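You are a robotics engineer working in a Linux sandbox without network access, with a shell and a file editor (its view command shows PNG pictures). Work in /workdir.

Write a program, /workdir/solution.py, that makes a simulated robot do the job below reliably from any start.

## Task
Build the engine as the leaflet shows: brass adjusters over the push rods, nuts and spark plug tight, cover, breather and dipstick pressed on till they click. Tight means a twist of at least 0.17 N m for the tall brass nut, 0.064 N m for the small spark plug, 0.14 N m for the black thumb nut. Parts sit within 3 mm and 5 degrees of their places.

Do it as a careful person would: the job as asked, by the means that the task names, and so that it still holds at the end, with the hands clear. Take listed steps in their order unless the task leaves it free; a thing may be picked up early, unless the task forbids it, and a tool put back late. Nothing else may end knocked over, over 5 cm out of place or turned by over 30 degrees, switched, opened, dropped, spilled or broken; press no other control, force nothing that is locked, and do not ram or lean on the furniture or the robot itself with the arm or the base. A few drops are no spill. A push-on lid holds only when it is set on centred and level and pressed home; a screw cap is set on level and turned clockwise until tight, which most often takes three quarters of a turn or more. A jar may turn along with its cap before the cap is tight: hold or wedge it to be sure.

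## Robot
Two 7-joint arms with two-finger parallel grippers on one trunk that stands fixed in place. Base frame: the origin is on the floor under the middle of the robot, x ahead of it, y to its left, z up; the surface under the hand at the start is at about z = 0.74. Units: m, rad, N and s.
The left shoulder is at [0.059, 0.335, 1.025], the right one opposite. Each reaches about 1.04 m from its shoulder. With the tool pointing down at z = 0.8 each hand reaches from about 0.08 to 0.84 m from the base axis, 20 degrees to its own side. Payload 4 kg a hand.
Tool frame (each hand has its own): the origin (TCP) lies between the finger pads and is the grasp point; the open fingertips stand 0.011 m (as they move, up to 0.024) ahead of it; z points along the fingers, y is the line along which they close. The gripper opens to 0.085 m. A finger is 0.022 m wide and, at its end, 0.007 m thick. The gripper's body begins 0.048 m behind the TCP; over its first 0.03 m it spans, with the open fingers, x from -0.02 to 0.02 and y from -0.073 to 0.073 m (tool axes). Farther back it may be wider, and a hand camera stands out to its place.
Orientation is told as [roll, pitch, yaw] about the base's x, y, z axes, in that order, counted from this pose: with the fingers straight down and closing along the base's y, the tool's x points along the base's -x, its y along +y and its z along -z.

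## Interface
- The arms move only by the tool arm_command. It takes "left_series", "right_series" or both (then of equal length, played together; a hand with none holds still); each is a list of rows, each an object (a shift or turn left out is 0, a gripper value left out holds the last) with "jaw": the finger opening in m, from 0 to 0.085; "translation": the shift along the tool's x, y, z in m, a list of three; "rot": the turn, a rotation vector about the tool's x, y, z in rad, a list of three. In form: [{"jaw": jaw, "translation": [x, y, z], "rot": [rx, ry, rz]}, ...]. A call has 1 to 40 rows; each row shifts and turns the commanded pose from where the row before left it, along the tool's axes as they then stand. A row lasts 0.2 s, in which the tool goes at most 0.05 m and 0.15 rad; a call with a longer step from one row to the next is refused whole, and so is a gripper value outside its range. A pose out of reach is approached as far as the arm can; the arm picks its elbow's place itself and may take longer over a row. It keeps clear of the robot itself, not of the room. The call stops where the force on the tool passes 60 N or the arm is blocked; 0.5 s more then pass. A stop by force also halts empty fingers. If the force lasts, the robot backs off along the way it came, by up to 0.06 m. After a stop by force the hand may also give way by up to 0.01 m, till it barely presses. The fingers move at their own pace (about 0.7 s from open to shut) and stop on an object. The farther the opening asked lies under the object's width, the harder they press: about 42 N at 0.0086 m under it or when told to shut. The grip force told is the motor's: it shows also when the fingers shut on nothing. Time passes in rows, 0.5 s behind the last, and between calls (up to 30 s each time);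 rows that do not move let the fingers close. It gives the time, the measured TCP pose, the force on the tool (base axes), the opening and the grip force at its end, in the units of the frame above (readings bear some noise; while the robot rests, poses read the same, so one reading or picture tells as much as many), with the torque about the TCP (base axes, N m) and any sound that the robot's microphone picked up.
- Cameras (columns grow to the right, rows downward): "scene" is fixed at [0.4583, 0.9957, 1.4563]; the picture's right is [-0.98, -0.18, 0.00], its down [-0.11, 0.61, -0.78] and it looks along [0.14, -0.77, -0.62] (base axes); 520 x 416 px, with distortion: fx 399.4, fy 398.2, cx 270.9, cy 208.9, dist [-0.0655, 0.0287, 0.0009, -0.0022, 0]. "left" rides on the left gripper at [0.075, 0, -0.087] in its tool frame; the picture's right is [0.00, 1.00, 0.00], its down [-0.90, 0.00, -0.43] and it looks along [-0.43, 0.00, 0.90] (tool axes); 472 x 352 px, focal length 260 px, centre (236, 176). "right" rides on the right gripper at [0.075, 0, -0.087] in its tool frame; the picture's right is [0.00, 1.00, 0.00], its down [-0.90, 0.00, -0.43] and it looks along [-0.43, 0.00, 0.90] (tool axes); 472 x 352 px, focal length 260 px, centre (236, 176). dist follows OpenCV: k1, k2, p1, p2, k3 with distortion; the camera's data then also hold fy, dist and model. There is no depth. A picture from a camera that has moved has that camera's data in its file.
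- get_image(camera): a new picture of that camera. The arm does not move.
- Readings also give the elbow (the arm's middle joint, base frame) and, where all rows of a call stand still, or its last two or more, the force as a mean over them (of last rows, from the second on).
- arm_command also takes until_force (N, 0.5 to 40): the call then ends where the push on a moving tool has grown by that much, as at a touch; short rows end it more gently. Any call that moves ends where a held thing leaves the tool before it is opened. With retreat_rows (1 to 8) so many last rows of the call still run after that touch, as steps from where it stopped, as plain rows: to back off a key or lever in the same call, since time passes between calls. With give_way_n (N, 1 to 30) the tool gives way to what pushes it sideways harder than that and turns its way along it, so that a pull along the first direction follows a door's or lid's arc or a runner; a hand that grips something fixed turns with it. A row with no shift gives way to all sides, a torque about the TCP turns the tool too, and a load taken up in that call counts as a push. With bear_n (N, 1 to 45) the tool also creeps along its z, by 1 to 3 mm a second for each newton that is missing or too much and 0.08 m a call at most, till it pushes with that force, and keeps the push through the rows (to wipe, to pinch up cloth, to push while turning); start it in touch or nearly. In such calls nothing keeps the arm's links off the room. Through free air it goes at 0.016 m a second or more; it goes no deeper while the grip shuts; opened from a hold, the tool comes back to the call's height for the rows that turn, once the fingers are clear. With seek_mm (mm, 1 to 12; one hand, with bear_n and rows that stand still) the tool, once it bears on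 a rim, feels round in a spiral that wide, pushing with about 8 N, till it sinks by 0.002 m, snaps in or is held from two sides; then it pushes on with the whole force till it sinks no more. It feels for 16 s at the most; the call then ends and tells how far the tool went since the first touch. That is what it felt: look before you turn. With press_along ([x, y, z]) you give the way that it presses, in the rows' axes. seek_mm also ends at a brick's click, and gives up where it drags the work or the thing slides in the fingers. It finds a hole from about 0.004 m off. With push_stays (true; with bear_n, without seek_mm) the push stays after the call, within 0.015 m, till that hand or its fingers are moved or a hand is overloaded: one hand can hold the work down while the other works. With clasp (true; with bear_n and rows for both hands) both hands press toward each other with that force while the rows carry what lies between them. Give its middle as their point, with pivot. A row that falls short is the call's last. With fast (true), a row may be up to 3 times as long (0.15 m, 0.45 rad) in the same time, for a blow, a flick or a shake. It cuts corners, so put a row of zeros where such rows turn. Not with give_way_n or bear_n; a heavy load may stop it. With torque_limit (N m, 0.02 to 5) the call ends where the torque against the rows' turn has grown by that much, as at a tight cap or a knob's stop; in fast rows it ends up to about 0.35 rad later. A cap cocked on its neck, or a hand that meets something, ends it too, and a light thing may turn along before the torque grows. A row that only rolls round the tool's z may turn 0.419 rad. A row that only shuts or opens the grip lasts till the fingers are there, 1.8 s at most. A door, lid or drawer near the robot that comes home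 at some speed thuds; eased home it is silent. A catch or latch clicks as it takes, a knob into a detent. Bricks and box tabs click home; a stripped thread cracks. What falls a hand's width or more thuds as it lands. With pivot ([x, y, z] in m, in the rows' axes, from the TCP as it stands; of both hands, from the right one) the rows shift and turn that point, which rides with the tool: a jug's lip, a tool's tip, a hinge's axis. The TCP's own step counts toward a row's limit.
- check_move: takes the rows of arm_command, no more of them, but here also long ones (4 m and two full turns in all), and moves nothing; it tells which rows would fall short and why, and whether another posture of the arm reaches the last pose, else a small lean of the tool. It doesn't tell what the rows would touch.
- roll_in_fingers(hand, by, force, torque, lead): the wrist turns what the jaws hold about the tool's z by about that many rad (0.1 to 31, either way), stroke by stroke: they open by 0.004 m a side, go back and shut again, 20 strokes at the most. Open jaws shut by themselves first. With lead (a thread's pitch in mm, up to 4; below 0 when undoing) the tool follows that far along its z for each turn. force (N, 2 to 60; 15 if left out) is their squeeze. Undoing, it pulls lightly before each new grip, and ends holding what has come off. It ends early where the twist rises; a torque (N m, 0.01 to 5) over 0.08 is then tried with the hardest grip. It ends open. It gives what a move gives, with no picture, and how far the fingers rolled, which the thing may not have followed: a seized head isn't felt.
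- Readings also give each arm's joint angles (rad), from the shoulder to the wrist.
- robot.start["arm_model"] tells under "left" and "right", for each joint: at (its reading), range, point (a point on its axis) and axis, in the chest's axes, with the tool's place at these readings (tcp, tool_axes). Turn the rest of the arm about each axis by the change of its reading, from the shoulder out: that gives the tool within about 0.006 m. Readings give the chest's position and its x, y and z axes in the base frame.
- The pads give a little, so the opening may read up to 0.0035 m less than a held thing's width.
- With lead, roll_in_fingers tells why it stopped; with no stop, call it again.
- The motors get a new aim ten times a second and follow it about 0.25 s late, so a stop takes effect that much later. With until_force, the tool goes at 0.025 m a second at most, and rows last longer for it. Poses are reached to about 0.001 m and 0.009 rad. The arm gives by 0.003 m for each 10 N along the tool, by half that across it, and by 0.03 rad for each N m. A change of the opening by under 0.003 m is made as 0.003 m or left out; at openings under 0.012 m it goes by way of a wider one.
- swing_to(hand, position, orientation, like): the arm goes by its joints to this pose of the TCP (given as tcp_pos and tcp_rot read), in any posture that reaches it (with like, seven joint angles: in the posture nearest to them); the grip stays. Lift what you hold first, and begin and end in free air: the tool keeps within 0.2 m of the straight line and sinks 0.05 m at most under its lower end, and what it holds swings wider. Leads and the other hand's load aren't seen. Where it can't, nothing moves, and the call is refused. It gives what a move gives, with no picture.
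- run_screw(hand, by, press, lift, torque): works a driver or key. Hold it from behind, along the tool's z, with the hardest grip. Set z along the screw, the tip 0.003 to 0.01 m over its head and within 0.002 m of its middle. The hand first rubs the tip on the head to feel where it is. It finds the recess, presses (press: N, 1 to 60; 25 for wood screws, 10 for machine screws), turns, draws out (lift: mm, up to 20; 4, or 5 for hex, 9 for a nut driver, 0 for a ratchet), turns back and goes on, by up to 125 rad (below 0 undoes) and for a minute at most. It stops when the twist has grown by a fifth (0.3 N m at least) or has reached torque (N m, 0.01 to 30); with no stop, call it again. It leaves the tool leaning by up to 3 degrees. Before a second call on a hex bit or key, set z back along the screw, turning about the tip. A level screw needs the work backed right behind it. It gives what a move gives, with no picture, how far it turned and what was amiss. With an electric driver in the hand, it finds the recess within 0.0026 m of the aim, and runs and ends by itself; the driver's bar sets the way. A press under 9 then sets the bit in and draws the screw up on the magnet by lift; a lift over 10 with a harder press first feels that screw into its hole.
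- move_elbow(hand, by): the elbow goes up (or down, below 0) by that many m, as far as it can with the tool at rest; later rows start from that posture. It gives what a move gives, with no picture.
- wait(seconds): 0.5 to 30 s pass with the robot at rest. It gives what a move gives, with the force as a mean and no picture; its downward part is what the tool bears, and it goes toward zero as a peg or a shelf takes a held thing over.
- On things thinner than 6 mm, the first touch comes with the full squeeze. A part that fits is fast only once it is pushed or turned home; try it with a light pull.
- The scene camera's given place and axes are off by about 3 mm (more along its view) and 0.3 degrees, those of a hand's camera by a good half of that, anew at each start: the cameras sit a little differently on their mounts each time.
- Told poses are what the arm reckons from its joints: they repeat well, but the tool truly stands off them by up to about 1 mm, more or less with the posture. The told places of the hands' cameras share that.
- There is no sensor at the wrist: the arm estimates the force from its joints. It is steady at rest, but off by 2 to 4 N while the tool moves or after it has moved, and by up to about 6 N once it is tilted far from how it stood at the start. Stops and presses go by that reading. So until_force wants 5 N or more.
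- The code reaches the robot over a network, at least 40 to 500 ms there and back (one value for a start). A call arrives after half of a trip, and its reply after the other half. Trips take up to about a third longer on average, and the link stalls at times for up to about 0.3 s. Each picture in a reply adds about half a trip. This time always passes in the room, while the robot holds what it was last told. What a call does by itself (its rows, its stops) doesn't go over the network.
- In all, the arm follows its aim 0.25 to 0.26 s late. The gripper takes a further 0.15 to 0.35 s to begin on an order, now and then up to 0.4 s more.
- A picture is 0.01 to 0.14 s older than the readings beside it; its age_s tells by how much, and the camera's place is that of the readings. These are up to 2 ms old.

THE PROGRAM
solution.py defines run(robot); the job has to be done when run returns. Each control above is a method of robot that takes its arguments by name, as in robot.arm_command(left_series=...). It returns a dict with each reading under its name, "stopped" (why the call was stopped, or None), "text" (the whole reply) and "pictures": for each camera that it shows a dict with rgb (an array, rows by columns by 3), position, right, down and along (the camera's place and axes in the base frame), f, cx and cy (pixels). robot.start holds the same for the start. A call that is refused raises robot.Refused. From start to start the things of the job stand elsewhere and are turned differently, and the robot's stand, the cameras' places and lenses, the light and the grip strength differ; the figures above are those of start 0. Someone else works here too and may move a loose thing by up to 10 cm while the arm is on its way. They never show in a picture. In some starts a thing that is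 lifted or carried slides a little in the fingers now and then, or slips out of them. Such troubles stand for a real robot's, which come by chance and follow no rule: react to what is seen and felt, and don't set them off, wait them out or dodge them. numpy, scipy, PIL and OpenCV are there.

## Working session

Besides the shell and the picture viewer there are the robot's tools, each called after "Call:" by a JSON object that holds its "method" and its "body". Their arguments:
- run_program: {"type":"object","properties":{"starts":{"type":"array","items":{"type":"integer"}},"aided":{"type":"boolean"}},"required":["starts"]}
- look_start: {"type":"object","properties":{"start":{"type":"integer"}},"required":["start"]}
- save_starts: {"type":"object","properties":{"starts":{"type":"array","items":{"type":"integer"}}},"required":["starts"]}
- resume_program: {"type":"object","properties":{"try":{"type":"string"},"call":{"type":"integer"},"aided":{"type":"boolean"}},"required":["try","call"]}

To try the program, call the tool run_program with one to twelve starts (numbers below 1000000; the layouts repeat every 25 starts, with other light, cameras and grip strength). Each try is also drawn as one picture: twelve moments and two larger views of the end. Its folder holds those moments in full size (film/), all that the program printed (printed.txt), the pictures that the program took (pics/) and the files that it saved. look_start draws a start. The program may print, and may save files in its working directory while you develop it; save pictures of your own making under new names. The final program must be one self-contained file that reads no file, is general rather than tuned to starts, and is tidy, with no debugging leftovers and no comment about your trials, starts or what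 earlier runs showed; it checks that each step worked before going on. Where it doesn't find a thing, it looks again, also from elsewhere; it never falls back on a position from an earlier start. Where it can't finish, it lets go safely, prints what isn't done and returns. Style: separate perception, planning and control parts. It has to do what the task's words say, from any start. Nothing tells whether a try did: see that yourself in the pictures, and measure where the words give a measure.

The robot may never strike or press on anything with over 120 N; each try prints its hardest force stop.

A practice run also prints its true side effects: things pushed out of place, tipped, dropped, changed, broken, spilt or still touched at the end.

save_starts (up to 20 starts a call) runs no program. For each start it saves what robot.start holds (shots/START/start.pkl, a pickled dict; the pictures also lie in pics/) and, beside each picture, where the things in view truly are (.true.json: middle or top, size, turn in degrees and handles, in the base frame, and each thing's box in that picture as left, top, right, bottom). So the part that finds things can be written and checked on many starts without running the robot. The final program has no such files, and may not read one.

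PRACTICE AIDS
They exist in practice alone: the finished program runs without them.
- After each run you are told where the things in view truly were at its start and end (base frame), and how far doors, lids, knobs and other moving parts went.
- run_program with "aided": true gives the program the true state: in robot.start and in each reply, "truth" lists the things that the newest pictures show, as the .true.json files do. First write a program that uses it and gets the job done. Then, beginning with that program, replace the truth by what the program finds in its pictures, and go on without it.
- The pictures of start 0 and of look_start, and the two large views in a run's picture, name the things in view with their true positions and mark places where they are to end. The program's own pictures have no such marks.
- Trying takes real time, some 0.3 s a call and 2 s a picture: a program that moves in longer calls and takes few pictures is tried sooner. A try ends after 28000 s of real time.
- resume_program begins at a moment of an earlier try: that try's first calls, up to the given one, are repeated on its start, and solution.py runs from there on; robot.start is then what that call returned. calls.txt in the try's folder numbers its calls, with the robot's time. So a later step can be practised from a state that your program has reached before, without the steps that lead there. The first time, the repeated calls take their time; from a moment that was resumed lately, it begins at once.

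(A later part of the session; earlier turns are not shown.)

```bash
cd /workdir; cat src/70_control.py; cat dev/trace.py dev/drops.py dev/hooks.py dev/show.py
```

```text
# =============================================================================
# Control: one arm with its gripper and camera.
# =============================================================================

def rows_through(poses):
    """The rows that take the tool from the first of the poses through the others."""
    steps = [inverse(before) @ after for before, after in zip(poses, poses[1:])]
    return [{"translation": step[:3, 3].tolist(), "rot": rotation_vector(step).tolist()} for step in steps]


class Hand:
    """Moves one tool through poses of the base frame and keeps its latest readings."""

    ROWS_PER_CALL = 40
    SQUEEZE = 10 * MM
    TOUCH = 5  # N

    def __init__(self, robot, side, sounds):
        self.robot, self.side, self.sounds = robot, side, sounds
        self.kinematics, self.camera = Kinematics(robot.start, side), Camera()
        self.load, self.jaw = None, FULLY_OPEN
        self.failures = []  # poses at which this hand did not succeed
        self.read(robot.start)

    def call(self, control, **arguments):
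        try:
            reply = getattr(self.robot, control)(**arguments)
        except self.robot.Refused as refusal:
            raise Trouble(f"{control} was refused: {refusal}") from refusal
        self.sounds.append(str(reply.get("heard", "")))
        return reply

    def read(self, reply):
        def reading(name):
            return np.array(reply[f"{self.side}_{name}"], float)
        facing = Rotation.from_euler("xyz", reading("tcp_rot")).as_matrix()
        self.pose = self.aim = pose(reading("tcp_pos"), facing) @ FINGERS_DOWN
        self.opening = float(reading("grip_width"))
        self.joints = reading("joint angles")
        self.stopped = reply.get("stopped") or ""
        if self.load and ("left the tool" in self.stopped or self.opening < self.jaw + MM):
            load, self.load = self.load, None
            raise Trouble(f"the {load.shape.name} slipped out", apply(self.pose, load.middle))

    @property
    def height(self):
        return self.pose[2, 3]

    def shot(self):
        return self.call("get_image", camera=self.side)["pictures"][self.side]

    def picture(self):
        return self.camera.picture(self.shot(), self.opening)

    # --- Moves ---

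    def send(self, poses, jaw=None, **options):
        """One call through these poses. True if it ran to its end and the tool followed."""
        rows = rows_through([self.aim, *poses])
        if jaw is not None:
            rows[0]["jaw"] = self.jaw = float(np.clip(jaw, 0, FULLY_OPEN))
        self.read(self.call("arm_command", **{f"{self.side}_series": rows}, **options))
        distance, angle = gap(poses[-1], self.pose)
        followed = not self.stopped and distance < 3.5 * MM and angle < 0.05
        if followed:  # the arm lands with some scatter, so its readings count only in part
            self.aim = glide(poses[-1], self.pose, distance / 1.5 + 1e-9, math.inf)[0]
        return followed

    def can_follow(self, poses):
        chosen = np.linspace(len(poses) - 1, 0, min(len(poses), self.ROWS_PER_CALL)).round().astype(int)[::-1]
        rows = rows_through([self.aim, *(poses[k] for k in chosen)])
        return "fall short" not in self.call("check_move", **{f"{self.side}_series": rows})["text"]

    def follow(self, poses, jaw=None):
        """Goes through free air along these poses and comes to rest at the last."""
        poses = np.array([*poses, poses[-1]])
        for batch in np.array_split(poses, math.ceil(len(poses) / self.ROWS_PER_CALL)):
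            if not self.send(batch, jaw):
                distance, angle = gap(batch[-1], self.pose)
                if self.stopped or distance > 15 * MM or angle > 0.1:
                    self.failures.append(poses[-1])
                    raise Trouble(f"the {self.side} arm fell short: {self.stopped or 'out of reach'}")
                self.send(glide(self.aim, batch[-1]) + [batch[-1]])
            jaw = None

    def move(self, target):
        self.follow(glide(self.aim, target, 0.015))

    def rise(self, height=APPROACH):
        """Goes straight up, as far as the arm can."""
        top = raised(self.aim, height)
        self.send(glide(self.aim, top, 0.012) + [top])

    def lower(self, target, step=1.25 * MM, force=TOUCH):
        """Goes down to the target, or until it touches something. True if it got there."""
        for _ in range(12):
            poses, before = glide(self.aim, target, step), self.height
            if self.send(poses[:self.ROWS_PER_CALL], until_force=force):
                if len(poses) <= self.ROWS_PER_CALL:
                    return True
            elif self.height > before - MM:  # a stop that a second push gets past was no touch
                break
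        return False

    def lift_elbow(self):
        sag = self.kinematics.elbow_sag(self.pose, self.joints)
        if sag > 0.035:
            self.read(self.call("move_elbow", hand=self.side, by=min(sag - 0.005, 0.3)))

    def swing_home(self):
        """Goes, high over the things, to its parking place and into its usual posture."""
        home = raised(self.kinematics.parking, 0.03)
        if self.height < home[2, 3]:
            self.rise(home[2, 3] - self.height)
        if self.height < home[2, 3] - 0.02:
            self.send(glide(self.aim, straightened(at_height(self.aim, home[2, 3]))))
        if self.height < home[2, 3] - 0.02:
            raise Trouble(f"the {self.side} arm cannot get clear")
        facing = Rotation.from_matrix((home @ FINGERS_DOWN)[:3, :3]).as_euler("xyz")
        self.read(self.call("swing_to", hand=self.side, position=home[:3, 3].tolist(), orientation=facing.tolist(),
                            like=self.kinematics.solve(home)[0][0].tolist()))

    # --- Gripping ---

    def grasp(self, part, hold, tool):
        """Comes down on the part, for which the tool should stand at this pose, and grips it."""
        self.lower(raised(tool, 8 * MM), step=4 * MM, force=8)
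        self.lower(raised(tool, -2.5 * MM * hold.grazing), step=MM if hold.grazing else 2 * MM)
        if self.height > tool[2, 3] + 2.5 * MM:
            raise Trouble(f"the fingers met something at the {part.name}", tool[:3, 3])
        self.send([raised(self.aim, -0.8 * MM * hold.grazing)], jaw=0 if hold.rough else hold.width - self.SQUEEZE)
        if self.opening < 3 * MM or not hold.rough and abs(self.opening - hold.width) > 2 * MM:
            raise Trouble(f"the fingers did not close on the {part.name} as they should", tool[:3, 3])
        error = inverse(self.pose) @ tool
        slack = shift(error[0, 3], 0, error[2, 3]) @ turn(y=rotation_vector(error)[1])
        held = slack @ inverse(hold.tool)
        self.load = Load(part, held, apply(held, hold.point), -self.pose[2, :3])

    def release(self, opening):
        """Opens the fingers and takes them straight up."""
        self.load = None
        self.send([self.aim], jaw=opening)
        self.rise()

    # --- Fitting by feel ---

    def gauge(self, mouth):
        """Sets the load on the rim beside its hole, and gives the mouth's pose at the height felt there."""
        beside = pose([*HoleHunt(mouth).beside, mouth[2, 3]], mouth[:3, :3])
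        self.move(at_height(beside, self.aim[2, 3]))
        self.lower(raised(beside, 5 * MM), step=2.5 * MM)
        touched, rim = not self.lower(raised(beside, -10 * MM)), self.height
        self.move(raised(self.aim, 3 * MM))
        return at_height(mouth, rim) if touched else mouth

    def ease_in(self, mouth, depth, push):
        """Takes the load down by depth from the pose where its way in begins, and by up to push
        beyond. Where it comes down on a rim, it feels for the hole. True if it went in."""
        self.move(at_height(mouth, self.aim[2, 3]))
        self.lower(raised(mouth, 2 * MM), step=2.5 * MM)
        for _ in range(3):
            self.lower(raised(mouth, -depth - push))
            if mouth[2, 3] - self.height > min(depth - 2.5 * MM, max(8 * MM, depth - 10 * MM)):
                return True
            if not self._feel_for_hole(mouth):
                break
            mouth = pose([*self.pose[:2, 3], mouth[2, 3]], mouth[:3, :3])
        return False

    def _feel_for_hole(self, centre, taps=30):
        """Taps round the centre until the load sinks. True if it does."""
        hunt, first = HoleHunt(centre), self.pose[:3, 3]
        self._tap(centre, hunt.beside, first[2])
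        rim = max(self.height, first[2])
        hunt.miss(first[:2], rim - first[2])
        for _ in range(taps):
            self._tap(centre, hunt.next_try(), rim)
            if self.height < rim - 3 * MM:
                return True
            hunt.miss(self.pose[:2, 3], rim - self.height)
        return False

    def _tap(self, facing, spot, rim):
        above = pose([*spot, rim + 2.5 * MM], facing[:3, :3])
        lifted_off = at_height(self.aim, above[2, 3])
        self.send(glide(self.aim, lifted_off) + glide(lifted_off, above) + [above])
        self.send(glide(self.aim, at_height(above, rim - 4.5 * MM), MM), until_force=self.TOUCH)

    # --- Fastening ---

    def screw(self, torque):
        """Turns what is between the fingers clockwise until the twist has risen to the torque
        twice running. Gives how far it turned, and whether it did rise so."""
        turned, stalls = 0.0, 0
        for _ in range(6):
            reply = self.call("roll_in_fingers", hand=self.side, by=2 if stalls else 15,
                              lead=THREAD_PITCH / MM, torque=torque)
            self.read(reply)
            turned += float(reply.get("fingers rolled", 0))
            stalls = stalls + 1 if "rose to the torque" in reply["text"] else 0
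            if stalls == 2 or "hold nothing" in reply["text"]:
                break
        return turned, stalls == 2

    def heard_click(self):
        return any(word in sound for sound in self.sounds for word in ("snap", "click"))

    def press(self):
        """Presses ever harder on what is under the fingertips until it clicks, and backs off."""
        for force in (15, 25, 35, 45):
            if not self.heard_click():
                self.send([self.aim] * 5, bear_n=force)
        self.rise(0.08)


# ---------------- development trace (not part of the final program) ----------------
import pickle as _pk, time as _tm, functools as _ft, traceback as _tb, os as _os
np.set_printoptions(suppress=True, linewidth=220, precision=1)
_LOG = open(globals().get('LOGFILE', 'log.txt'), 'w'); _S = {'n': 0, 't': 0, 'truth': [], 'depth': 0, 'f': None, 't0': _tm.time()}
exec(open('/workdir/dev/truthlib.py').read())
def _log(*a): print('%4d %5.0f %s' % (_S['n'], _S['t'], ' ' * _S['depth']) + ' '.join(map(str, a)), file=_LOG, flush=True)
def _p(T): return '[%.1f %.1f %.1f]' % tuple(T[:3, 3] * 1e3)
def _d(T): return _p(T) + '(%.1f %.1f %.1f)' % tuple(rotation_vector(T) / DEG)
def _tool(T): return _p(T) + '%d/%d' % (round(heading(T) / DEG), round(-math.degrees(math.atan2(-T[2, 0], -T[2, 2]))))
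def _terr(part, P):
    tr = [t for t in _S['truth'] or [] if any(k in t['name'] and v[0] is part for k, v in SH.items())]
    if not tr: return ''
    m = apply(P, part.middle); t = min(tr, key=lambda t: np.linalg.norm(m - t['centre']))
    return 'T%s tilt %.0f/%.0f' % ((m - t['centre']) * 1e3, t['tilt'], math.degrees(math.acos(np.clip(P[2, 2], -1, 1))))
class _Rec:
    def __init__(s, r):
        s.r, s.start, s.Refused = r, r.start, getattr(r, 'Refused', Exception)
        s.f = open('calls.pkl', 'wb') if not globals().get('REPLAY') else None
        if s.f: _pk.dump(r.start, s.f)
    def __getattr__(s, name):
        def call(**k):
            _S['n'] += 1
            if not globals().get('REPLAY') and (_S['n'] > 2500 or _tm.time() - _S['t0'] > globals().get('LIMIT', 3300)): raise RuntimeError('dev cap reached')
            try: o = getattr(s.r, name)(**k)
            except s.Refused as e:
                _log('REFUSED', name, e)
                if s.f: _pk.dump((name, k, {'refused': str(e)}), s.f)
                raise
            _S['t'] = o.get('t', _S['t']); _S['truth'] = o.get('truth', [])
            if s.f:
                oo = {**o, 'pictures': {c: {**p, 'rgb': cv2.imencode('.png', np.asarray(p['rgb']))[1]} for c, p in o.get('pictures', {}).items()}}
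                _pk.dump((name, k, oo), s.f); s.f.flush()
            extra = [l[:200] for l in o['text'].split('\n') if not l.startswith(('left_', 'right_', 'chest', 't:')) and l.strip() and 'changed by as much' not in l and 'joints allow' not in l]
            for side in ('left', 'right'):
                if o.get(side + '_joint angles', [0, 1])[1] < .08 and side + '_series' in k: extra.append('%s q2 %.2f' % (side, o[side + '_joint angles'][1]))
            if name == 'move_elbow': extra.append('by %.2f' % k['by'])
            if name != 'get_image' and extra and extra != ['every row is in reach']: _log('  !', name, extra)
            return o
        return call
def _wrap(cls, name, pre=None, post=None, deep=True):
    f = getattr(cls, name) if isinstance(cls, type) else cls[name]
    @_ft.wraps(f)
    def g(*a, **k):
        before = pre(*a, **k) if pre else None
        if isinstance(before, str): _log(name, before)
        _S['depth'] += deep
        try: r = f(*a, **k)
        except Trouble as e:
            if not getattr(e, 'logged', 0): _log('TROUBLE in', name, type(e).__name__, e); e.logged = 1
            raise
        finally: _S['depth'] -= deep
        txt = post(r, before, *a, **k) if post else None
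        if txt: _log(name, '->', txt)
        return r
    setattr(cls, name, g) if isinstance(cls, type) else cls.__setitem__(name, g)
_PARTS = {p.name: p for p in Bench.SEARCH_ORDER}
def _save(f):
    if globals().get('REPLAY'): return
    ser = lambda ts: [(t.shape.name, t.pose) for t in ts]
    _pk.dump(dict(n=_S['n'], fixed=ser(f.bench.fixed), loose=ser(f.bench.loose), left=len(f.to_do), start=_S['start'],
                  cams=[h.camera.__dict__ for h in f.hands]), open('state%d.pkl' % (len(STEPS) - len(f.to_do)), 'wb'))
def _leg(l): return l and '%s %s %s > %s %s c%.1f w%.0f p%.0f,%.0f' % (l.thing.shape.name, l.hand.side, _tool(l.take.place @ l.hold.tool), _tool(l.leave.place @ l.hold.tool), 'final' if l.final else 'aside', l.cost, l.hold.width * 1e3, (l.take.opening - l.hold.width) * 1e3, (l.leave.opening - l.hold.width) * 1e3)
exec(open('/workdir/dev/hooks.py').read())
_run = run
def run(robot):
    t0, c0 = _tm.time(), _tm.process_time()
    if globals().get('RESUME'):
        st = _pk.load(open(RESUME, 'rb')); o = robot.wait(seconds=.5); robot.start = {**st['start'], **o, 'arm_model': st['start']['arm_model']}; _S['n'] = st['n'] + 1
        def acquainted(f):
            f.bench.fixed, f.bench.loose = ([Thing(_PARTS[n], P) for n, P in st[k]] for k in ('fixed', 'loose'))
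            f.to_do = f.to_do[len(STEPS) - st['left']:]
            for h, c in zip(f.hands, st['cams']): h.camera.__dict__.update(c)
        Fitter.build = lambda f: (acquainted(f), [(f.fit(f.to_do[0]), f.to_do.pop(0)) for _ in list(f.to_do)])
    _S['start'] = {k: v for k, v in robot.start.items() if k != 'pictures'}
    try: _run(_Rec(robot))
    except Exception:
        _log(_tb.format_exc()); print(_tb.format_exc()[-500:])
        if globals().get('REPLAY'): raise
    _log('END real %.0f cpu %.0f' % (_tm.time() - t0, _tm.process_time() - c0))
# practice: let each kind of part go once on its way, as a slip would
import random as _rn, sys as _sys
_rng = _rn.Random(); _D = {'left': None, 'done': Counter()}
Fitter.ROUNDS = 8
_g0, _s0, _f0 = Hand.grasp, Hand.send, Fitter.fit
def _grasp(h, part, hold, tool):
    _g0(h, part, hold, tool); _D['left'] = None
    if _D['done'][part] < (2 if part is NUT else 1) and part.name not in globals().get('SPARE', ()): _D['left'] = _rng.randint(*globals().get('WHEN', (6, 26)))
def _send(h, poses, jaw=None, **options):
    k = _D['left']
    if not h.load or k is None or options or jaw is not None: return _s0(h, poses, jaw, **options)
    if k >= len(poses) - 1 and not (len(poses) > 3 and _sys._getframe(2).f_code.co_name == '_fly'):
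        _D['left'] = max(k - len(poses), 0); return _s0(h, poses, jaw, **options)
    k = min(k, len(poses) - 2); _D['left'] = None; _D['done'][h.load.shape] += 1
    rows = rows_through([h.aim, *poses[:k + 4]]); rows[k]['jaw'] = h.jaw = min(h.opening + 6 * MM, FULLY_OPEN)
    _log('DROP', h.load.shape.name, _tool(poses[k]))
    h.read(h.call('arm_command', **{h.side + '_series': rows}))
    raise RuntimeError('no drop')
def _fit2(f, step):
    try: _f0(f, step)
    except Trouble as e:
        _log('GIVEN UP', e); print('GIVEN UP', e)
        if step.part in (BARREL, HEAD): raise
        with suppress(Trouble): f.put_back()
        for t in f.loose(step.part)[:1]:
            if len(f.loose(step.part)) >= sum(s.part is step.part for s in f.to_do): f.bench.loose.remove(t); f.bench.fixed.append(t)
        if sum(t.shape is step.part for t in f.bench.fixed) < sum(s.part is step.part for s in STEPS[:len(STEPS) - len(f.to_do) + 1]): f.bench.fixed.append(Thing(step.part, f.bench.seat(step)))
        f.sought = f.bench.missing()
Hand.grasp, Hand.send, Fitter.fit = _grasp, _send, _fit2
def _fit(f, step): _save(f); _S['f'] = f; return '===== %d %s' % (len(STEPS) - len(f.to_do), step.part.name)
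_wrap(Fitter, 'fit', _fit)
_wrap(Fitter, 'get_acquainted', None, lambda r, b, f: '; '.join('%s %s' % (t.shape.name, _p(t.pose)) for t in f.bench.things()) + ' engine ' + _d(f.bench.the(CRANKCASE).pose) + ' missing ' + str([p.name for p in f.bench.missing()]))
_wrap(Fitter, 'survey', lambda f: '')
_wrap(Fitter, 'take_stock', lambda f, pics, around, spans: '%s %s' % (around * 1e3, [p.name for p in f.bench.missing()]))
_wrap(Bench, 'search', lambda b, *a: set(b.things()), lambda r, old, b, *a: '; '.join('%s %s tilt %.0f %s' % (t.shape.name, _p(t.pose), math.degrees(math.acos(np.clip(t.pose[2, 2], -1, 1))), _terr(t.shape, t.pose)) for t in b.things() if t not in old and old), deep=False)
_wrap(Fitter, 'choose', None, lambda r, *a: _leg(r))
_wrap(Fitter, 'pick_up', lambda f, leg, *a: _leg(leg))
_wrap(Fitter, 'set_down', lambda f, leg, grip: _d(grip.resting))
_wrap(Fitter, 'insert', lambda *a: '')
_wrap(Fitter, 'carry'); _wrap(Fitter, 'look_for'); _wrap(Fitter, 'fasten'); _wrap(Fitter, '_fly')
_wrap(Fitter, 'is_in_place', None, lambda r, *a: str(r))
_wrap(Fitter, 'screw_on', lambda *a: '')
_wrap(Fitter, 'press_on', lambda *a: '')
_wrap(Fitter, 'come_over', lambda f, h, tool, *a: h.side + _tool(tool))
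_wrap(Hand, 'swing_home', lambda h: h.side)
_wrap(Bench, 'review', lambda b, t, *a, **k: t.pose.copy(), lambda r, old, b, t, pics, *a, **k: (not r or gap(old, t.pose)[0] > 2e-3 or _S['f'] and t.shape is _S['f'].to_do[0].part) and '%s %s moved %s %.0fdeg score %.2f %s' % (t.shape.name, r and 'lead %.2f' % r.lead, (t.middle - apply(old, t.shape.middle)) * 1e3, gap(old, t.pose)[1] / DEG, View(pics, b.things(t)).judge(t.shape, t.pose).score, _terr(t.shape, t.pose)))
_wrap(Bench, 'refine', lambda b, t, *a: t.pose.copy(), lambda r, old, b, t, *a: '%s by %s %s' % (t.shape.name, (t.pose - old)[:3, 3] * 1e3, _terr(t.shape, t.pose)))
_wrap(Bench, 'drift', None, lambda r, _, b, host, *a: '%s %s %.2fdeg' % (host.name, (r @ b.the(host).pose - b.the(host).pose)[:3, 3] * 1e3, yaw_of(r) / DEG))
_wrap(Bench, 'sight_at', None, lambda r, _, b, part, places, *a: '%s %.2f (%.2f/%.2f) off %s %s' % (part.name, r.score, r.edges, r.colours, _d(inverse(min(places, key=lambda P: P[2, 3])) @ r.pose), _terr(part, r.pose)))
_wrap(globals(), 'sight_load', None, lambda r, _, pic, load: '%.2f/%.2f mid %s turn %s %s' % (r.edges, r.colours, (apply(r.pose, load.shape.middle) - load.middle) * 1e3, rotation_vector(r.pose @ inverse(load.pose)) / DEG, _terr(load.shape, pic.gripper.pose @ r.pose)))
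_wrap(Hand, 'grasp', None, lambda r, _, h, part, hold, tool: 'w %.1f off %s' % (h.opening * 1e3, _d(inverse(tool) @ h.pose)))
_wrap(Hand, 'gauge', None, lambda r, _, h, mouth: 'rim off %.1f' % ((r - mouth)[2, 3] * 1e3))
_wrap(Hand, 'ease_in', lambda h, mouth, depth, push: 'mouth %s depth %.1f' % (_tool(mouth), depth * 1e3), lambda r, _, h, mouth, depth, push: '%s at %s rel bottom %.1f' % (r, (h.pose - mouth)[:2, 3] * 1e3, (h.height - mouth[2, 3] + depth) * 1e3))
_wrap(Hand, '_feel_for_hole', lambda h, centre, *a: 'first %s' % ((h.pose - centre)[:3, 3] * 1e3))
_wrap(Hand, '_tap', None, lambda r, _, h, centre, spot, rim: '%s z-rim %.1f' % ((h.pose - centre)[:2, 3] * 1e3, (h.height - rim) * 1e3))
_wrap(Hand, 'screw', None, lambda r, _, h, *a: '%s %s' % (r, _p(h.pose)))
if globals().get('FAST'):
    _fa = Fitter.fasten
    def _fasten(f, step):
        if step.part is NUT or step.part is SPARK_PLUG and FAST == 1: f.bench.fixed.append(Thing(step.part, raised(f.bench.seat(step), step.travel)))
        else: _fa(f, step)
    Fitter.fasten = _fasten
if globals().get('DROPS'): exec(open('/workdir/dev/drops.py').read())
if not globals().get('REPLAY'): exec(open('/workdir/dev/ctxhook.py').read())
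_wrap(Bench, 'reconsider', lambda b, t, pics: t.pose.copy(), lambda r, old, b, t, pics: '%s %s %s moved %s score %.2f %s' % (r, t.shape.name, _p(t.pose), (t.middle - apply(old, t.shape.middle)) * 1e3, View(pics, b.things(t)).judge(t.shape, t.pose).score, _terr(t.shape, t.pose)))
if globals().get('X'): exec(open('/workdir/dev/%s.py' % X).read())
exec(open('/workdir/dev/data.py').read())
def tile(ims,cols=3,name='/tmp/s.png'):
    H=max(i.shape[0] for i in ims); W=max(i.shape[1] for i in ims)
    pad=[cv2.copyMakeBorder(i,0,H-i.shape[0],0,W-i.shape[1],0) for i in ims]; pad+=[np.zeros((H,W,3),np.uint8)]*(-len(pad)%cols)
    cv2.imwrite(name,np.vstack([np.hstack(pad[k:k+cols]) for k in range(0,len(pad),cols)])[...,::-1])
def near(s,part,xy): return min((t for t in s.loose if t.shape is part),key=lambda t:np.linalg.norm(t.middle[:2]-xy))
def first_survey(d):
    """Fitter, pictures of the first survey of a traced run"""
    st,c=calls(d)
    class R: Refused=KeyError; start=st
    f=Fitter(R()); pics=[]; got={h.side:([],[]) for h in f.hands}; H={h.side:h for h in f.hands}; truth=[st.get('truth')]
    for n,k,o in c:
        if 'left_tcp_pos' in o and n!='get_image': [h.read(o) for h in f.hands]
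        if n=='get_image':
            got[k['camera']][0].append(dec(o)['pictures'][k['camera']]); got[k['camera']][1].append(H[k['camera']].pose); truth.append(o.get('truth'))
            if sum(len(g[0]) for g in got.values())==10: break
    for h in f.hands: h.camera.calibrate(*got[h.side]); pics+=[h.camera.picture(s,.085) for s in got[h.side][0]]
    return f,pics,true_things(truth)
def zoom(s,part,P,z=3,n=400,dots=True,at=None):
    im=cv2.resize((255*(s.pic.rgb/255)**.8).astype(np.uint8),None,fx=z,fy=z,interpolation=cv2.INTER_CUBIC)
    _,px,_=s.pic.outline(part,P)
    for u,v in (px+.5)*z-.5 if dots else (): cv2.circle(im,(round(u),round(v)),1,(255,0,0),-1)
    u,v=(s.pic.project(apply(P,part.middle if at is None else at))*z).astype(int); return cv2.getRectSubPix(im,(n,n),(int(u),int(v)))
def held(s): return s.pic.gripper.pose@s.load.pose
```

```bash
cd /workdir/runs; for s in 127 129 132 134; do echo "=== $s"; grep -n "DROP\|GIVEN\|=====" 043_start$s/log.txt | cut -c1-150; done
```

```text
=== 127
7:  48   122 fit ===== 0 cam follower
14:  60   146    DROP cam follower [797.5 -67.4 847.6]-135/30
35: 100   222 fit ===== 1 cam follower
62: 155   328 fit ===== 2 base gasket
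70: 167   346     DROP base gasket [633.5 164.6 939.7]91/0
100: 241   516 fit ===== 3 barrel
109: 254   538     DROP barrel [579.5 196.8 956.9]-169/0
128: 295   635 fit ===== 4 head gasket
136: 307   654     DROP head gasket [691.5 394.5 852.1]87/0
155: 340   716 fit ===== 5 cylinder head
163: 352   734     DROP cylinder head [590.9 218.4 957.1]177/0
300: 856  2265 GIVEN UP the cylinder head could not be fitted
=== 129
7:  44   108 fit ===== 0 cam follower
15:  58   133     DROP cam follower [542.5 107.7 944.2]180/30
37: 101   210 fit ===== 1 cam follower
43: 118   253     DROP thumb nut [450.4 89.8 849.5]-150/0
89: 276   618 GIVEN UP the cam follower could not be fitted
90: 276   618 fit ===== 2 base gasket
98: 288   637     DROP base gasket [647.4 287.8 920.0]-89/0
129: 358   783 fit ===== 3 barrel
137: 370   799     DROP barrel [593.0 199.0 1007.0]76/0
478: 902  2164 GIVEN UP the barrel could not be fitted
=== 132
7:  48   118 fit ===== 0 cam follower
15:  62   142     DROP cam follower [675.1 -109.2 915.3]-148/29
37: 106   226 fit ===== 1 cam follower
52: 155   338     DROP rocker [379.8 60.1 822.4]150/0
62: 189   418     DROP brass nut [448.7 -120.0 807.6]180/0
83: 236   518     DROP spark plug [457.0 -96.2 860.7]159/-6
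103: 269   579 GIVEN UP the cam follower could not be fitted
104: 269   579 fit ===== 2 base gasket
112: 283   601     DROP base gasket [651.6 329.5 841.2]92/0
131: 317   665 fit ===== 3 barrel
139: 329   684     DROP barrel [545.2 242.9 988.0]-170/0
229: 663  1495 GIVEN UP the barrel could not be fitted
=== 134
7:  48   120 fit ===== 0 cam follower
15:  62   144     DROP cam follower [624.6 117.6 967.3]-150/27
43: 123   244 fit ===== 1 cam follower
97: 241   490 GIVEN UP the cam follower could not be fitted
105: 248   505 fit ===== 2 base gasket
119: 260   526    DROP base gasket [645.8 332.7 840.4]91/0
157: 294   589 fit ===== 3 barrel
195: 334   664     DROP barrel [493.4 236.4 988.9]167/0
301: 466   863 GIVEN UP the barrel could not be fitted
```

```bash
cd /workdir/runs; sed -n '/===== 3 barrel/,$p' 043_start134/log.txt | cut -c1-220 | head -90
```

```text
 294   589 fit ===== 3 barrel
 294   589   choose -> barrel left [508.6 339.3 802.0]96/0 > [543.5 99.5 883.5]-90/0 final c0.6 w15 p6,6
 296   596      ! arm_command ['stops so far: 7']
 297   596   review -> barrel lead 0.29 moved [0.2 0.4 0. ] 0deg score 0.87 T[ 0.3 -0.3  0. ] tilt 0/0
 297   596   pick_up barrel left [508.7 339.7 802.0]96/0 > [543.5 99.5 883.5]-90/0 final c0.6 w15 p6,6
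 299   599       ! arm_command ['stops so far: 7']
 300   599    review -> barrel lead 1.00 moved [-0.1 -0.2  0. ] 0deg score 0.87 T[ 0.2 -0.5  0. ] tilt 0/0
 300   599    refine -> barrel by [0.1 0.1 0. ] T[ 0.3 -0.4  0. ] tilt 0/0
 301   600      ! arm_command ['stops so far: 7']
 302   603       ! arm_command ['stops so far: 7']
 303   604       ! arm_command ['stops so far: 7']
 304   605       ! arm_command ['stops so far: 7']
 304   605     TROUBLE in grasp Trouble the fingers met something at the barrel
 305   606      ! arm_command ['stops so far: 7']
 306   608      ! arm_command ['stops so far: 7']
 308   612      ! arm_command ['stops so far: 7']
 310   620      ! arm_command ['stops so far: 7']
 311   620   take_stock [508.7 339.6 740. ] ['barrel']
 311   620    search -> barrel [432.8 329.6 740.0] tilt 0 T[0.8 0.2 0. ] tilt 0/0
 313   630       ! arm_command ['stops so far: 7']
 315   635       ! arm_command ['stops so far: 7']
 318   639       ! arm_command ['stops so far: 7']
 321   642       ! arm_command ['stops so far: 7']
 322   642    reconsider -> True barrel [432.3 328.7 740.0] moved [-0.5 -0.9  0. ] score 0.86 T[ 0.3 -0.6  0. ] tilt 0/0
 322   642   choose -> barrel left [458.7 331.1 802.0]95/0 > [543.5 99.5 883.5]-90/0 final c0.6 w15 p6,6
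 324   652      ! arm_command ['stops so far: 7']
 325   652   review -> barrel lead 0.29 moved [0.1 0.2 0. ] 0deg score 0.89 T[ 0.4 -0.4  0. ] tilt 0/0
 325   652   pick_up barrel left [458.8 331.3 802.0]95/0 > [543.5 99.5 883.5]-90/0 final c0.6 w15 p6,6
 327   654       ! arm_command ['stops so far: 7']
 328   654    review -> barrel lead 1.00 moved [-0.2 -0.2  0. ] 0deg score 0.87 T[ 0.2 -0.6  0. ] tilt 0/0
 328   654    refine -> barrel by [0.1 0.1 0. ] T[ 0.3 -0.5  0. ] tilt 0/0
 329   656      ! arm_command ['stops so far: 7']
 330   659       ! arm_command ['stops so far: 7']
 331   660       ! arm_command ['stops so far: 7']
 332   662       ! arm_command ['stops so far: 7']
 332   662    grasp -> w 14.8 off [-0.0 -0.1 -0.2](-0.1 0.1 0.2)
 333   664      ! arm_command ['stops so far: 7']
 333   664   insert 
 334   664     DROP barrel [493.4 236.4 988.9]167/0
 335   667       ! arm_command ['heard: thud', 'stops so far: 7']
 335   667     TROUBLE in _fly Trouble the barrel slipped out
 337   672      ! arm_command ['stops so far: 7']
 339   679      ! arm_command ['stops so far: 7']
 340   679   take_stock [508.5 185.4 740. ] ['barrel']
 342   687      ! arm_command ['stops so far: 7']
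 344   692      ! arm_command ['stops so far: 7']
 345   692   take_stock [508.5 185.4 740. ] ['barrel']
 347   701      ! arm_command ['stops so far: 7']
 348   701   take_stock [508.5 185.4 740. ] ['barrel']
 348   701   survey 
 350   710       ! arm_command ['stops so far: 7']
 352   714       ! arm_command ['stops so far: 7']
 355   718       ! arm_command ['stops so far: 7']
 358   721       ! arm_command ['stops so far: 7']
 361   724       ! arm_command ['stops so far: 7']
 364   729       ! arm_command ['stops so far: 7']
 366   733       ! arm_command ['stops so far: 7']
 369   736       ! arm_command ['stops so far: 7']
 372   739       ! arm_command ['stops so far: 7']
 375   742       ! arm_command ['stops so far: 7']
 378   744       ! arm_command ['stops so far: 7']
 381   747       ! arm_command ['stops so far: 7']
 382   747   take_stock [610.  50. 740.] ['barrel']
 382   747     refine -> spark plug by [-0.3 -0.8  0. ] T[ 327.2 -228.5   32. ] tilt 93/0
 382   747    review -> dipstick lead 1.00 moved [ 1.5 -1.   0. ] 3deg score 0.65 
 382   747    review -> brass nut lead 1.00 moved [ 0.9 -1.3  0. ] 4deg score 0.62 T[-0.1 -1.9 -0.3] tilt 90/76
 382   747    review -> rocker cover lead 1.00 moved [ 0.8 -2.1  0. ] 0deg score 0.86 T[-0.3 -1.3  0.5] tilt 0/0
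 382   747    review -> brass nut lead 1.00 moved [ 0.8 -0.4  0. ] 7deg score 0.52 T[ 1.4 -1.5 -0.1] tilt 90/90
 382   747    review -> rocker lead 1.00 moved [ 1.4 -1.8  0. ] 1deg score 0.53 T[ 0.8 -0.8  0.2] tilt 0/0
 382   747     refine -> push rod by [ 0.6 -0.3  0. ] T[-0.1 -1.7  0. ] tilt 0/0
 382   747     refine -> push rod by [ 0.1 -0.1  0. ] T[ 0.2 -1.8  0. ] tilt 0/0
 382   747    search -> barrel [170.5 284.7 740.0] tilt 0 T[10.5  7.3  0. ] tilt 0/0
 384   765       ! arm_command ['stops so far: 7']
 386   773       ! arm_command ['stops so far: 7']
 389   775       ! arm_command ['stops so far: 7']
 392   777       ! arm_command ['stops so far: 7']
 393   777    reconsider -> True barrel [172.1 285.3 740.0] moved [-9.8 -7.6  0. ] score 0.80 T[ 0.8 -0.3  0. ] tilt 0/0
 393   777    TROUBLE in choose Trouble no barrel is in sight and within reach
 394   777      ! check_move ['right hand would fall short: row 3, 4, 5, 6, 7 (row 3: the arm would meet the other arm; short by 0.012 m and 0.07 rad; no clear posture reaches the last pose from here; it does with the to
 395   777      ! check_move ['right hand would fall short: row 18, 19 (row 18: the arm would meet the other arm; short by 0.009 m and 0.017 rad; no clear posture reaches the last pose from here; it does with the tool tu
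 396   777      ! check_move ["right hand would fall short: row 18, 19 (row 18: the arm would meet the robot's body; short by 0.014 m and 0.035 rad; no clear posture reaches the last pose from here; it does with the tool
 397   777      ! check_move ['right hand would fall short: row 17, 18 (row 17: the arm would meet the other arm; short by 0.005 m and 0.0 rad; no clear posture reaches the last pose from here; it does with the tool turn
 398   777      ! check_move ['right hand would fall short: row 38, 39, 40 (row 38: the arm would meet the other arm; short by 0.006 m and 0.0 rad; no clear posture reaches the last pose from here; it does with the tool 
 399   777      ! check_move ['right hand would fall short: row 38, 39, 40 (row 38: the arm would meet the other arm; short by 0.006 m and 0.0 rad; no clear posture reaches the last pose from here; it does with the tool 
 400   777      ! check_move ['right hand would fall short: row 5, 6, 7, 8, 9, 10, 11 (row 5: the arm would meet the other arm; short by 0.012 m and 0.052 rad; no clear posture reaches the last pose from here; it does wi
 401   777      ! check_move ['right hand would fall short: row 38, 39, 40 (row 38: the arm would meet the other arm; short by 0.01 m and 0.0 rad; no clear posture reaches the last pose from here; it does with the tool t
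 401   777    swing_home right
 402   785       ! arm_command ['stops so far: 7']
 403   793       ! swing_to ['stops so far: 7']
 404   793      ! check_move ['right hand would fall short: row 38 (row 38: the arm would meet the other arm; short by 0.029 m and 0.017 rad; no clear posture reaches the last pose from here; it does with the tool turned
```

```bash
cd /workdir/runs; sed -n '/===== 1 cam/,/===== 2 base/p' 043_start134/log.txt | cut -c1-260 | head -70
```

```text
 123   244 fit ===== 1 cam follower
 123   244   choose -> cam follower right [640.7 24.4 800.1]-180/-1 > [525.4 94.8 855.5]-75/0 final c7.3 w12 p5,5
 129   257   review -> cam follower None moved [0. 0. 0.] 0deg score 0.00 T[107.1 -86.4 -47.2] tilt 1/2
 129   257   TROUBLE in carry Trouble the cam follower is not where it was
 134   270   take_stock [634.1  23.6 740. ] ['cam follower']
 134   270     refine -> spark plug by [-0.  -2.1  0. ] T[-0.3 -1.   0. ] tilt 0/0
 134   270    review -> spark plug lead 1.00 moved [-0.  -2.1  0. ] 0deg score 0.56 T[-0.3 -1.   0. ] tilt 0/0
 134   270    review -> dipstick lead 1.00 moved [-0.8 -1.1  0. ] 3deg score 0.73 
 134   270    search -> cam follower [512.3 33.4 751.8] tilt 90 T[-26.2 -68.7 -65.2] tilt 1/90
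 143   282    reconsider -> True cam follower [496.8 53.7 752.0] moved [-3.6 26.4  0.2] score 0.59 T[-29.9 -42.3 -65. ] tilt 1/90
 143   282    TROUBLE in choose Trouble no cam follower is in sight and within reach
 148   298   take_stock [497.1  67.7 740. ] ['cam follower']
 148   298    search -> cam follower [494.6 44.6 746.0] tilt 0 T[-32.4 -65.4 -57. ] tilt 1/0
 161   326    reconsider -> True cam follower [501.9 60.0 746.1] moved [ 9.8 14.7 -0.1] score 0.75 T[-22.6 -50.7 -57.1] tilt 1/11
 161   326    TROUBLE in choose Trouble no cam follower is in sight and within reach
 166   341   take_stock [504.4  59.3 740. ] ['cam follower']
 166   341    search -> cam follower [586.4 -32.8 751.8] tilt 90 T[  45.6 -145.2  -65.2] tilt 1/90
 177   362    reconsider -> True cam follower [594.3 -25.0 751.8] moved [ 7.7 11.7  0. ] score 0.98 T[  53.4 -133.5  -65.2] tilt 1/90
 177   362    TROUBLE in choose Trouble no cam follower is in sight and within reach
 180   367   take_stock [580.4 -23.5 740. ] ['cam follower']
 180   367     refine -> spark plug by [-1.6  0.4  0. ] T[-1.9 -0.7  0. ] tilt 0/0
 180   367    search -> cam follower [691.3 -109.6 743.5] tilt 0 T[-135.7 -200.6   11.5] tilt 90/0
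 189   379    reconsider -> True cam follower [697.7 -143.3 753.0] moved [  7.4 -19.8  -3.1] score 0.56 T[-128.3 -220.4    8.4] tilt 90/84
 189   379   choose -> cam follower right [699.8 -140.4 775.7]-93/21 > [404.4 52.4 768.1]-60/15 aside c13.5 w12 p9,14
 192   383   review -> cam follower lead 1.00 moved [-1.6 10.3  0. ] 28deg score 0.54 T[-129.9 -210.1    8.4] tilt 90/84
 192   383   pick_up cam follower right [697.9 -126.3 776.3]-61/17 > [395.7 59.5 768.4]-148/10 aside c0.5 w30 p14,14
 195   387    review -> cam follower lead 1.00 moved [-1.   0.5  0. ] 6deg score 0.63 T[-130.9 -209.6    8.4] tilt 90/84
 195   387    refine -> cam follower by [ 0.4 -0.1  0. ] T[-130.5 -209.7    8.4] tilt 90/84
 199   395     TROUBLE in grasp Trouble the fingers did not close on the cam follower as they should
 206   411   take_stock [ 696.6 -125.9  740. ] ['cam follower']
 206   411     refine -> spark plug by [ 1.5 -0.4  0. ] T[-0.4 -1.   0. ] tilt 0/0
 206   411     refine -> push rod by [ 0.  -0.1  0. ] T[-0.4 -1.1  0. ] tilt 0/0
 206   411    search -> cam follower [712.9 -208.7 743.5] tilt 0 T[-114.1 -299.7   11.5] tilt 90/0
 217   434    reconsider -> True cam follower [706.5 -221.0 749.3] moved [-8.7  1.5 -8.2] score 0.62 T[-122.8 -298.2    3.3] tilt 90/90
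 217   434   choose -> cam follower left [695.4 -198.5 770.8]135/30 > [445.0 -128.6 767.3]66/30 aside c1.6 w27 p9,14
 222   450   review -> cam follower lead 1.00 moved [-3.3  5.2  0. ] 28deg score 0.76 T[-126.  -293.     3.3] tilt 90/90
 222   450    refine -> spark plug by [-0.1  0.4  0. ] T[-0.5 -0.7  0. ] tilt 0/0
 222   450    refine -> push rod by [-0.  0.  0.] T[-0.6 -0.7  0. ] tilt 0/0
 222   450   pick_up cam follower right [701.0 -202.0 768.2]-135/0 > [400.0 60.0 764.7]-143/0 aside c2.9 w30 p5,14
 231   474    grasp -> w 18.9 off [0.3 -2.7 -0.7](0.2 0.2 -0.3)
 232   476      ! arm_command ['stops so far: 1', 'stopped in row 7 (right hand): the arm was blocked (hand on something outside); the commanded pose is now the measured one']
 232   476   set_down [393.0 72.1 745.8](90.7 -52.4 90.7)
 233   479       ! arm_command ['stops so far: 2', 'stopped in row 9 (right hand): the arm was blocked (hand on something outside); the commanded pose is now the measured one']
 235   481       ! arm_command ['stops so far: 3', 'stopped in row 6 (right hand): the arm was blocked (hand on something outside); the commanded pose is now the measured one']
 235   481     TROUBLE in _fly Trouble the right arm fell short: stopped in row 6 (right hand): the arm was blocked (hand on something outside); the commanded pose is now the measured one
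 235   481  set_down [393.0 72.1 745.8](90.7 -52.4 90.7)
 236   483      ! arm_command ['stops so far: 4', 'stopped in row 8 (right hand): the arm was blocked (hand on something outside); the commanded pose is now the measured one']
 238   485      ! arm_command ['stops so far: 5', 'stopped in row 6 (right hand): the arm was blocked (hand on something outside); the commanded pose is now the measured one']
 238   485    TROUBLE in _fly Trouble the right arm fell short: stopped in row 6 (right hand): the arm was blocked (hand on something outside); the commanded pose is now the measured one
 238   485  set_down [393.0 72.1 745.8](90.7 -52.4 90.7)
 239   488      ! arm_command ['stops so far: 6', 'stopped in row 8 (right hand): the arm was blocked (hand on something outside); the commanded pose is now the measured one']
 241   490      ! arm_command ['stops so far: 7', 'stopped in row 6 (right hand): the arm was blocked (hand on something outside); the commanded pose is now the measured one']
 241   490    TROUBLE in _fly Trouble the right arm fell short: stopped in row 6 (right hand): the arm was blocked (hand on something outside); the commanded pose is now the measured one
 241   490  TROUBLE in fit Trouble the cam follower could not be fitted
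 241   490 GIVEN UP the cam follower could not be fitted
 241   490 set_down [393.0 72.1 745.8](90.7 -52.4 90.7)
 242   492     ! arm_command ['stops so far: 7']
 244   496     ! arm_command ['stops so far: 7']
 245   500    ! arm_command ['stops so far: 7']
 246   501    ! arm_command ['stops so far: 7']
 247   503    ! arm_command ['stops so far: 7']
 248   505    ! arm_command ['stops so far: 7']
 248   505 fit ===== 2 base gasket
```

```bash
cd /workdir/runs; sed -n '/===== 5 cyl/,$p' 043_start127/log.txt | grep -v "stops so far\|check_move" | cut -c1-200 | head -50; ls 043_start127 043_start127/film
```

```text
 340   716 fit ===== 5 cylinder head
 340   716   choose -> cylinder head left [557.3 472.1 788.0]172/0 > [612.4 49.7 927.0]-180/0 final c0.6 w48 p14,14
 343   721   review -> cylinder head lead 0.26 moved [ 0.1 -0.3  0. ] 0deg score 0.82 T[ 0.4 -0.4  0.5] tilt 0/0
 343   721   pick_up cylinder head left [557.4 471.8 788.0]172/0 > [612.4 49.7 927.0]-180/0 final c0.3 w48 p14,14
 346   724    review -> cylinder head lead 1.00 moved [ 0.2 -0.3  0. ] 0deg score 0.84 T[ 0.7 -0.6  0.5] tilt 0/0
 346   724    refine -> cylinder head by [-0.1  0.1  0. ] T[ 0.6 -0.5  0.5] tilt 0/0
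 350   732    grasp -> w 48.1 off [0.6 -0.1 -0.2](0.1 0.3 -0.1)
 351   734   insert 
 352   734     DROP cylinder head [590.9 218.4 957.1]177/0
 353   738     TROUBLE in _fly Trouble the cylinder head slipped out
 356   741   take_stock [602.4 133.5 740. ] ['cylinder head']
 356   741    review -> brass nut lead 1.00 moved [ 0.7 -1.9  0. ] 1deg score 0.58 T[ 1.3 -1.4 -0.1] tilt 90/90
 359   744   take_stock [602.4 133.5 740. ] ['cylinder head']
 362   751   take_stock [602.4 133.5 740. ] ['cylinder head']
 362   751   survey 
 396   800   take_stock [610.  50. 740.] ['cylinder head']
 396   800    review -> breather lead 1.00 moved [-1.8 -1.7  0. ] 0deg score 0.79 
 396   800    review -> dipstick lead 1.00 moved [-0.4 -1.9  0. ] 1deg score 0.68 
 396   800    review -> brass nut lead 1.00 moved [-0.4 -1.1  0. ] 4deg score 0.58 T[ 0.9 -1.7 -0.1] tilt 90/90
 396   800    review -> rocker lead 1.00 moved [-2.2 -1.7  0. ] 0deg score 0.54 T[ 0.  -1.   0.2] tilt 0/0
 396   800     refine -> spark plug by [-1.6 -0.9  0. ] T[ 0.2 -0.2  0. ] tilt 0/0
 396   800     refine -> push rod by [-0. -0.  0.] T[ 0.4 -0.2  0. ] tilt 0/0
 396   800     refine -> push rod by [-0.  0.  0.] T[ 0.3 -0.2  0. ] tilt 0/0
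 396   800    search -> cylinder head [881.9 110.3 740.0] tilt 0 T[ 241.  -275.3   12.5] tilt 147/0
 405   846    reconsider -> False cylinder head [881.9 110.3 740.0] moved [0. 0. 0.] score 0.00 T[ 241.  -275.3   12.5] tilt 147/0
 405   846    search -> cylinder head [881.9 110.3 740.0] tilt 0 T[ 241.  -275.3   12.5] tilt 147/0
 415   898    reconsider -> False cylinder head [881.9 110.3 740.0] moved [0. 0. 0.] score 0.00 T[ 241.  -275.3   12.5] tilt 147/0
 415   898    search -> cylinder head [881.9 110.3 740.0] tilt 0 T[ 241.  -275.3   12.5] tilt 147/0
 425   950    reconsider -> False cylinder head [881.9 110.3 740.0] moved [0. 0. 0.] score 0.00 T[ 241.  -275.3   12.5] tilt 147/0
 429   963   drift -> crankcase [-0.8  0.1  0. ] 0.05deg
 429   963   sight_at -> cylinder head 0.08 (0.14/0.05) off [-1.6 -1.7 -0.2](-0.1 0.1 -0.4) T[ -22.  -338.9  151.4] tilt 147/0
 432   968   drift -> crankcase [ 0.4  0.1 -0. ] 0.08deg
 432   968   sight_at -> cylinder head 0.10 (0.09/0.11) off [-0.1 -0.6 -0.7](-0.1 0.2 -0.6) T[ -20.6 -337.8  150.8] tilt 147/0
 435   973   drift -> crankcase [-0.4  0.5  0.1] 0.17deg
 435   973   sight_at -> cylinder head 0.09 (0.07/0.11) off [0.1 -0.2 -2.0](-0.1 0.1 -0.6) T[ -20.5 -337.3  149.6] tilt 147/0
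 435   973  is_in_place -> False
 435   973    TROUBLE in choose Trouble no cylinder head is in sight and within reach
 435   973   survey 
 469  1035   take_stock [610.  50. 740.] ['cylinder head']
 469  1035     refine -> spark plug by [-1.   1.4  0. ] T[-0.8  1.1  0. ] tilt 0/0
 469  1035    review -> breather lead 1.00 moved [-1.1  1.8  0. ] 0deg score 0.68 
 469  1035    review -> brass nut lead 1.00 moved [-1.3  1.2  0. ] 4deg score 0.50 T[-0.4 -0.5 -0.1] tilt 90/90
 469  1035    review -> brass nut lead 1.00 moved [-0.7  2.1  0. ] 0deg score 0.65 T[ 0.1  1.  -0.1] tilt 90/90
 469  1035    review -> rocker cover lead 1.00 moved [-1.3  1.8  0. ] 1deg score 0.82 T[-0.6  1.7  0.5] tilt 0/0
 469  1035     refine -> push rod by [-0.1 -0.2  0. ] T[-0.5  0.9  0. ] tilt 0/0
 469  1035     refine -> push rod by [0.  0.3 0. ] T[-0.6  1.2  0. ] tilt 0/0
 469  1035    TROUBLE in choose Trouble no cylinder head is in sight and within reach
 469  1035   survey 
 503  1121   take_stock [610.  50. 740.] ['cylinder head']
 503  1121    review -> breather lead 1.00 moved [ 2.2 -1.   0. ] 0deg score 0.77 
043_start127:
calls.pkl
calls.txt
ctx.pkl
film
film.png
log.txt
pics
printed.txt
solution.py
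state0.pkl
state1.pkl
state2.pkl
state3.pkl
state4.pkl
state5.pkl

043_start127/film:
00_0s.png
01_49s.png
02_129s.png
03_208s.png
04_332s.png
05_526s.png
06_726s.png
07_980s.png
08_1240s.png
09_1542s.png
10_1930s.png
11_2277s.png
```

```bash
cd /workdir/runs; for d in 0[1-4]*; do if [ -f $d/log.txt ] && ! grep -q DROP $d/log.txt && grep -q "slipped\|left the tool" $d/log.txt; then echo "== $d"; grep -B6 -A0 "TROUBLE.*slipped" $d/log.txt | grep "grasp\|TROUBLE\|left the tool\|pick_up" | cut -c1-230; fi; done; ls
```

```text
== 035_start0
 172   410     ! arm_command ['heard: thud', 'stopped in row 7 (right hand): the held thing left the tool; the commanded pose is now the measured one']
 172   410   TROUBLE in insert Slipped the brass nut slipped out
 211   500     ! arm_command ['heard: thud', 'stopped in row 11 (right hand): the held thing left the tool; the commanded pose is now the measured one']
 211   500   TROUBLE in insert Slipped the brass nut slipped out
== 037_start0
 125   262   pick_up barrel left [406.4 248.8 802.0]-99/0 > [543.6 99.6 883.5]90/0 final c0.6 w15 p6,6
 132   273    grasp -> w 14.8 off [0.2 0.1 0.2](0.0 0.0 0.3)
 135   277       ! arm_command ['heard: thud', 'stopped in row 8 (left hand): the held thing left the tool; the commanded pose is now the measured one']
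 135   277     TROUBLE in _fly Trouble the barrel slipped out
 268   546   pick_up brass nut left [741.9 92.3 767.1]-175/15 > [324.7 -100.0 767.1]180/15 aside c5.9 w22 p14,14
 275   557    grasp -> w 21.8 off [0.4 -0.5 -0.1](-0.0 0.0 0.2)
 278   562       ! arm_command ['heard: thud', 'stopped in row 6 (left hand): the held thing left the tool; the commanded pose is now the measured one']
 278   562     TROUBLE in _fly Trouble the brass nut slipped out
== 038_start0
 271   540   pick_up brass nut left [741.9 92.3 767.1]-175/15 > [322.3 -96.0 767.1]-120/15 aside c6.9 w22 p14,14
 278   551    grasp -> w 21.8 off [1.1 -0.5 0.3](-0.4 0.0 -0.2)
 281   558       ! arm_command ['heard: thud', 'stopped in row 21 (left hand): the held thing left the tool; the commanded pose is now the measured one']
 281   558     TROUBLE in _fly Trouble the brass nut slipped out
 628  1354   pick_up rocker cover left [397.7 -2.9 789.4]60/-15 > [552.2 99.7 964.9]-180/-15 final c2.6 w48 p14,14
 635  1366    grasp -> w 48.1 off [-0.1 0.2 -0.0](0.1 -0.0 -0.1)
 636  1367      ! arm_command ['stopped in row 6 (left hand): the held thing left the tool; the commanded pose is now the measured one']
 636  1367    TROUBLE in pick_up Trouble the rocker cover slipped out
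== 038_start111
 113   223   pick_up barrel left [402.0 379.3 802.0]118/0 > [543.8 199.9 883.5]-90/0 final c0.7 w15 p6,6
 120   234    grasp -> w 14.8 off [0.3 0.1 0.3](-0.1 0.0 -0.2)
 123   238       ! arm_command ['heard: thud', 'stopped in row 6 (left hand): the held thing left the tool; the commanded pose is now the measured one']
 123   238     TROUBLE in _fly Trouble the barrel slipped out
 244   472   pick_up brass nut right [708.9 174.2 763.6]-86/60 > [587.4 159.6 947.0]0/-30 final c4.5 w22 p14,14
 251   484    grasp -> w 22.0 off [0.4 0.1 0.8](-0.1 -0.1 0.1)
 252   486      ! arm_command ['stopped in row 7 (right hand): the held thing left the tool; the commanded pose is now the measured one']
 252   486    TROUBLE in pick_up Trouble the brass nut slipped out
== 041_start103
== 042_start103
002_start1
003_start0
004_start0
005_start0
006_start0
007_start0
008_start0
009_start0
010_start0
011_start0
012_start25
012_start50
012_start75
014_start25
015_start25
016_start25
017_start25
018_start25
019_start25
020_start25
021_start25
022_start25
023_start25
024_start25
025_start25
026_start25
027_start25
028_start25
029_start25
030_start25
031_start25
032_start25
033_start100
033_start101
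033_start102
033_start103
033_start104
033_start105
033_start106
033_start107
033_start108
033_start109
033_start110
033_start111
034_start25
035_start0
035_start102
035_start104
035_start106
036_start106
037_start0
037_start106
037_start107
037_start111
038_start0
038_start101
038_start106
038_start111
039_start103
039_start105
039_start108
039_start110
040_start102
040_start104
040_start107
040_start109
041_start103
042_start103
043_start127
043_start129
043_start132
043_start134
```

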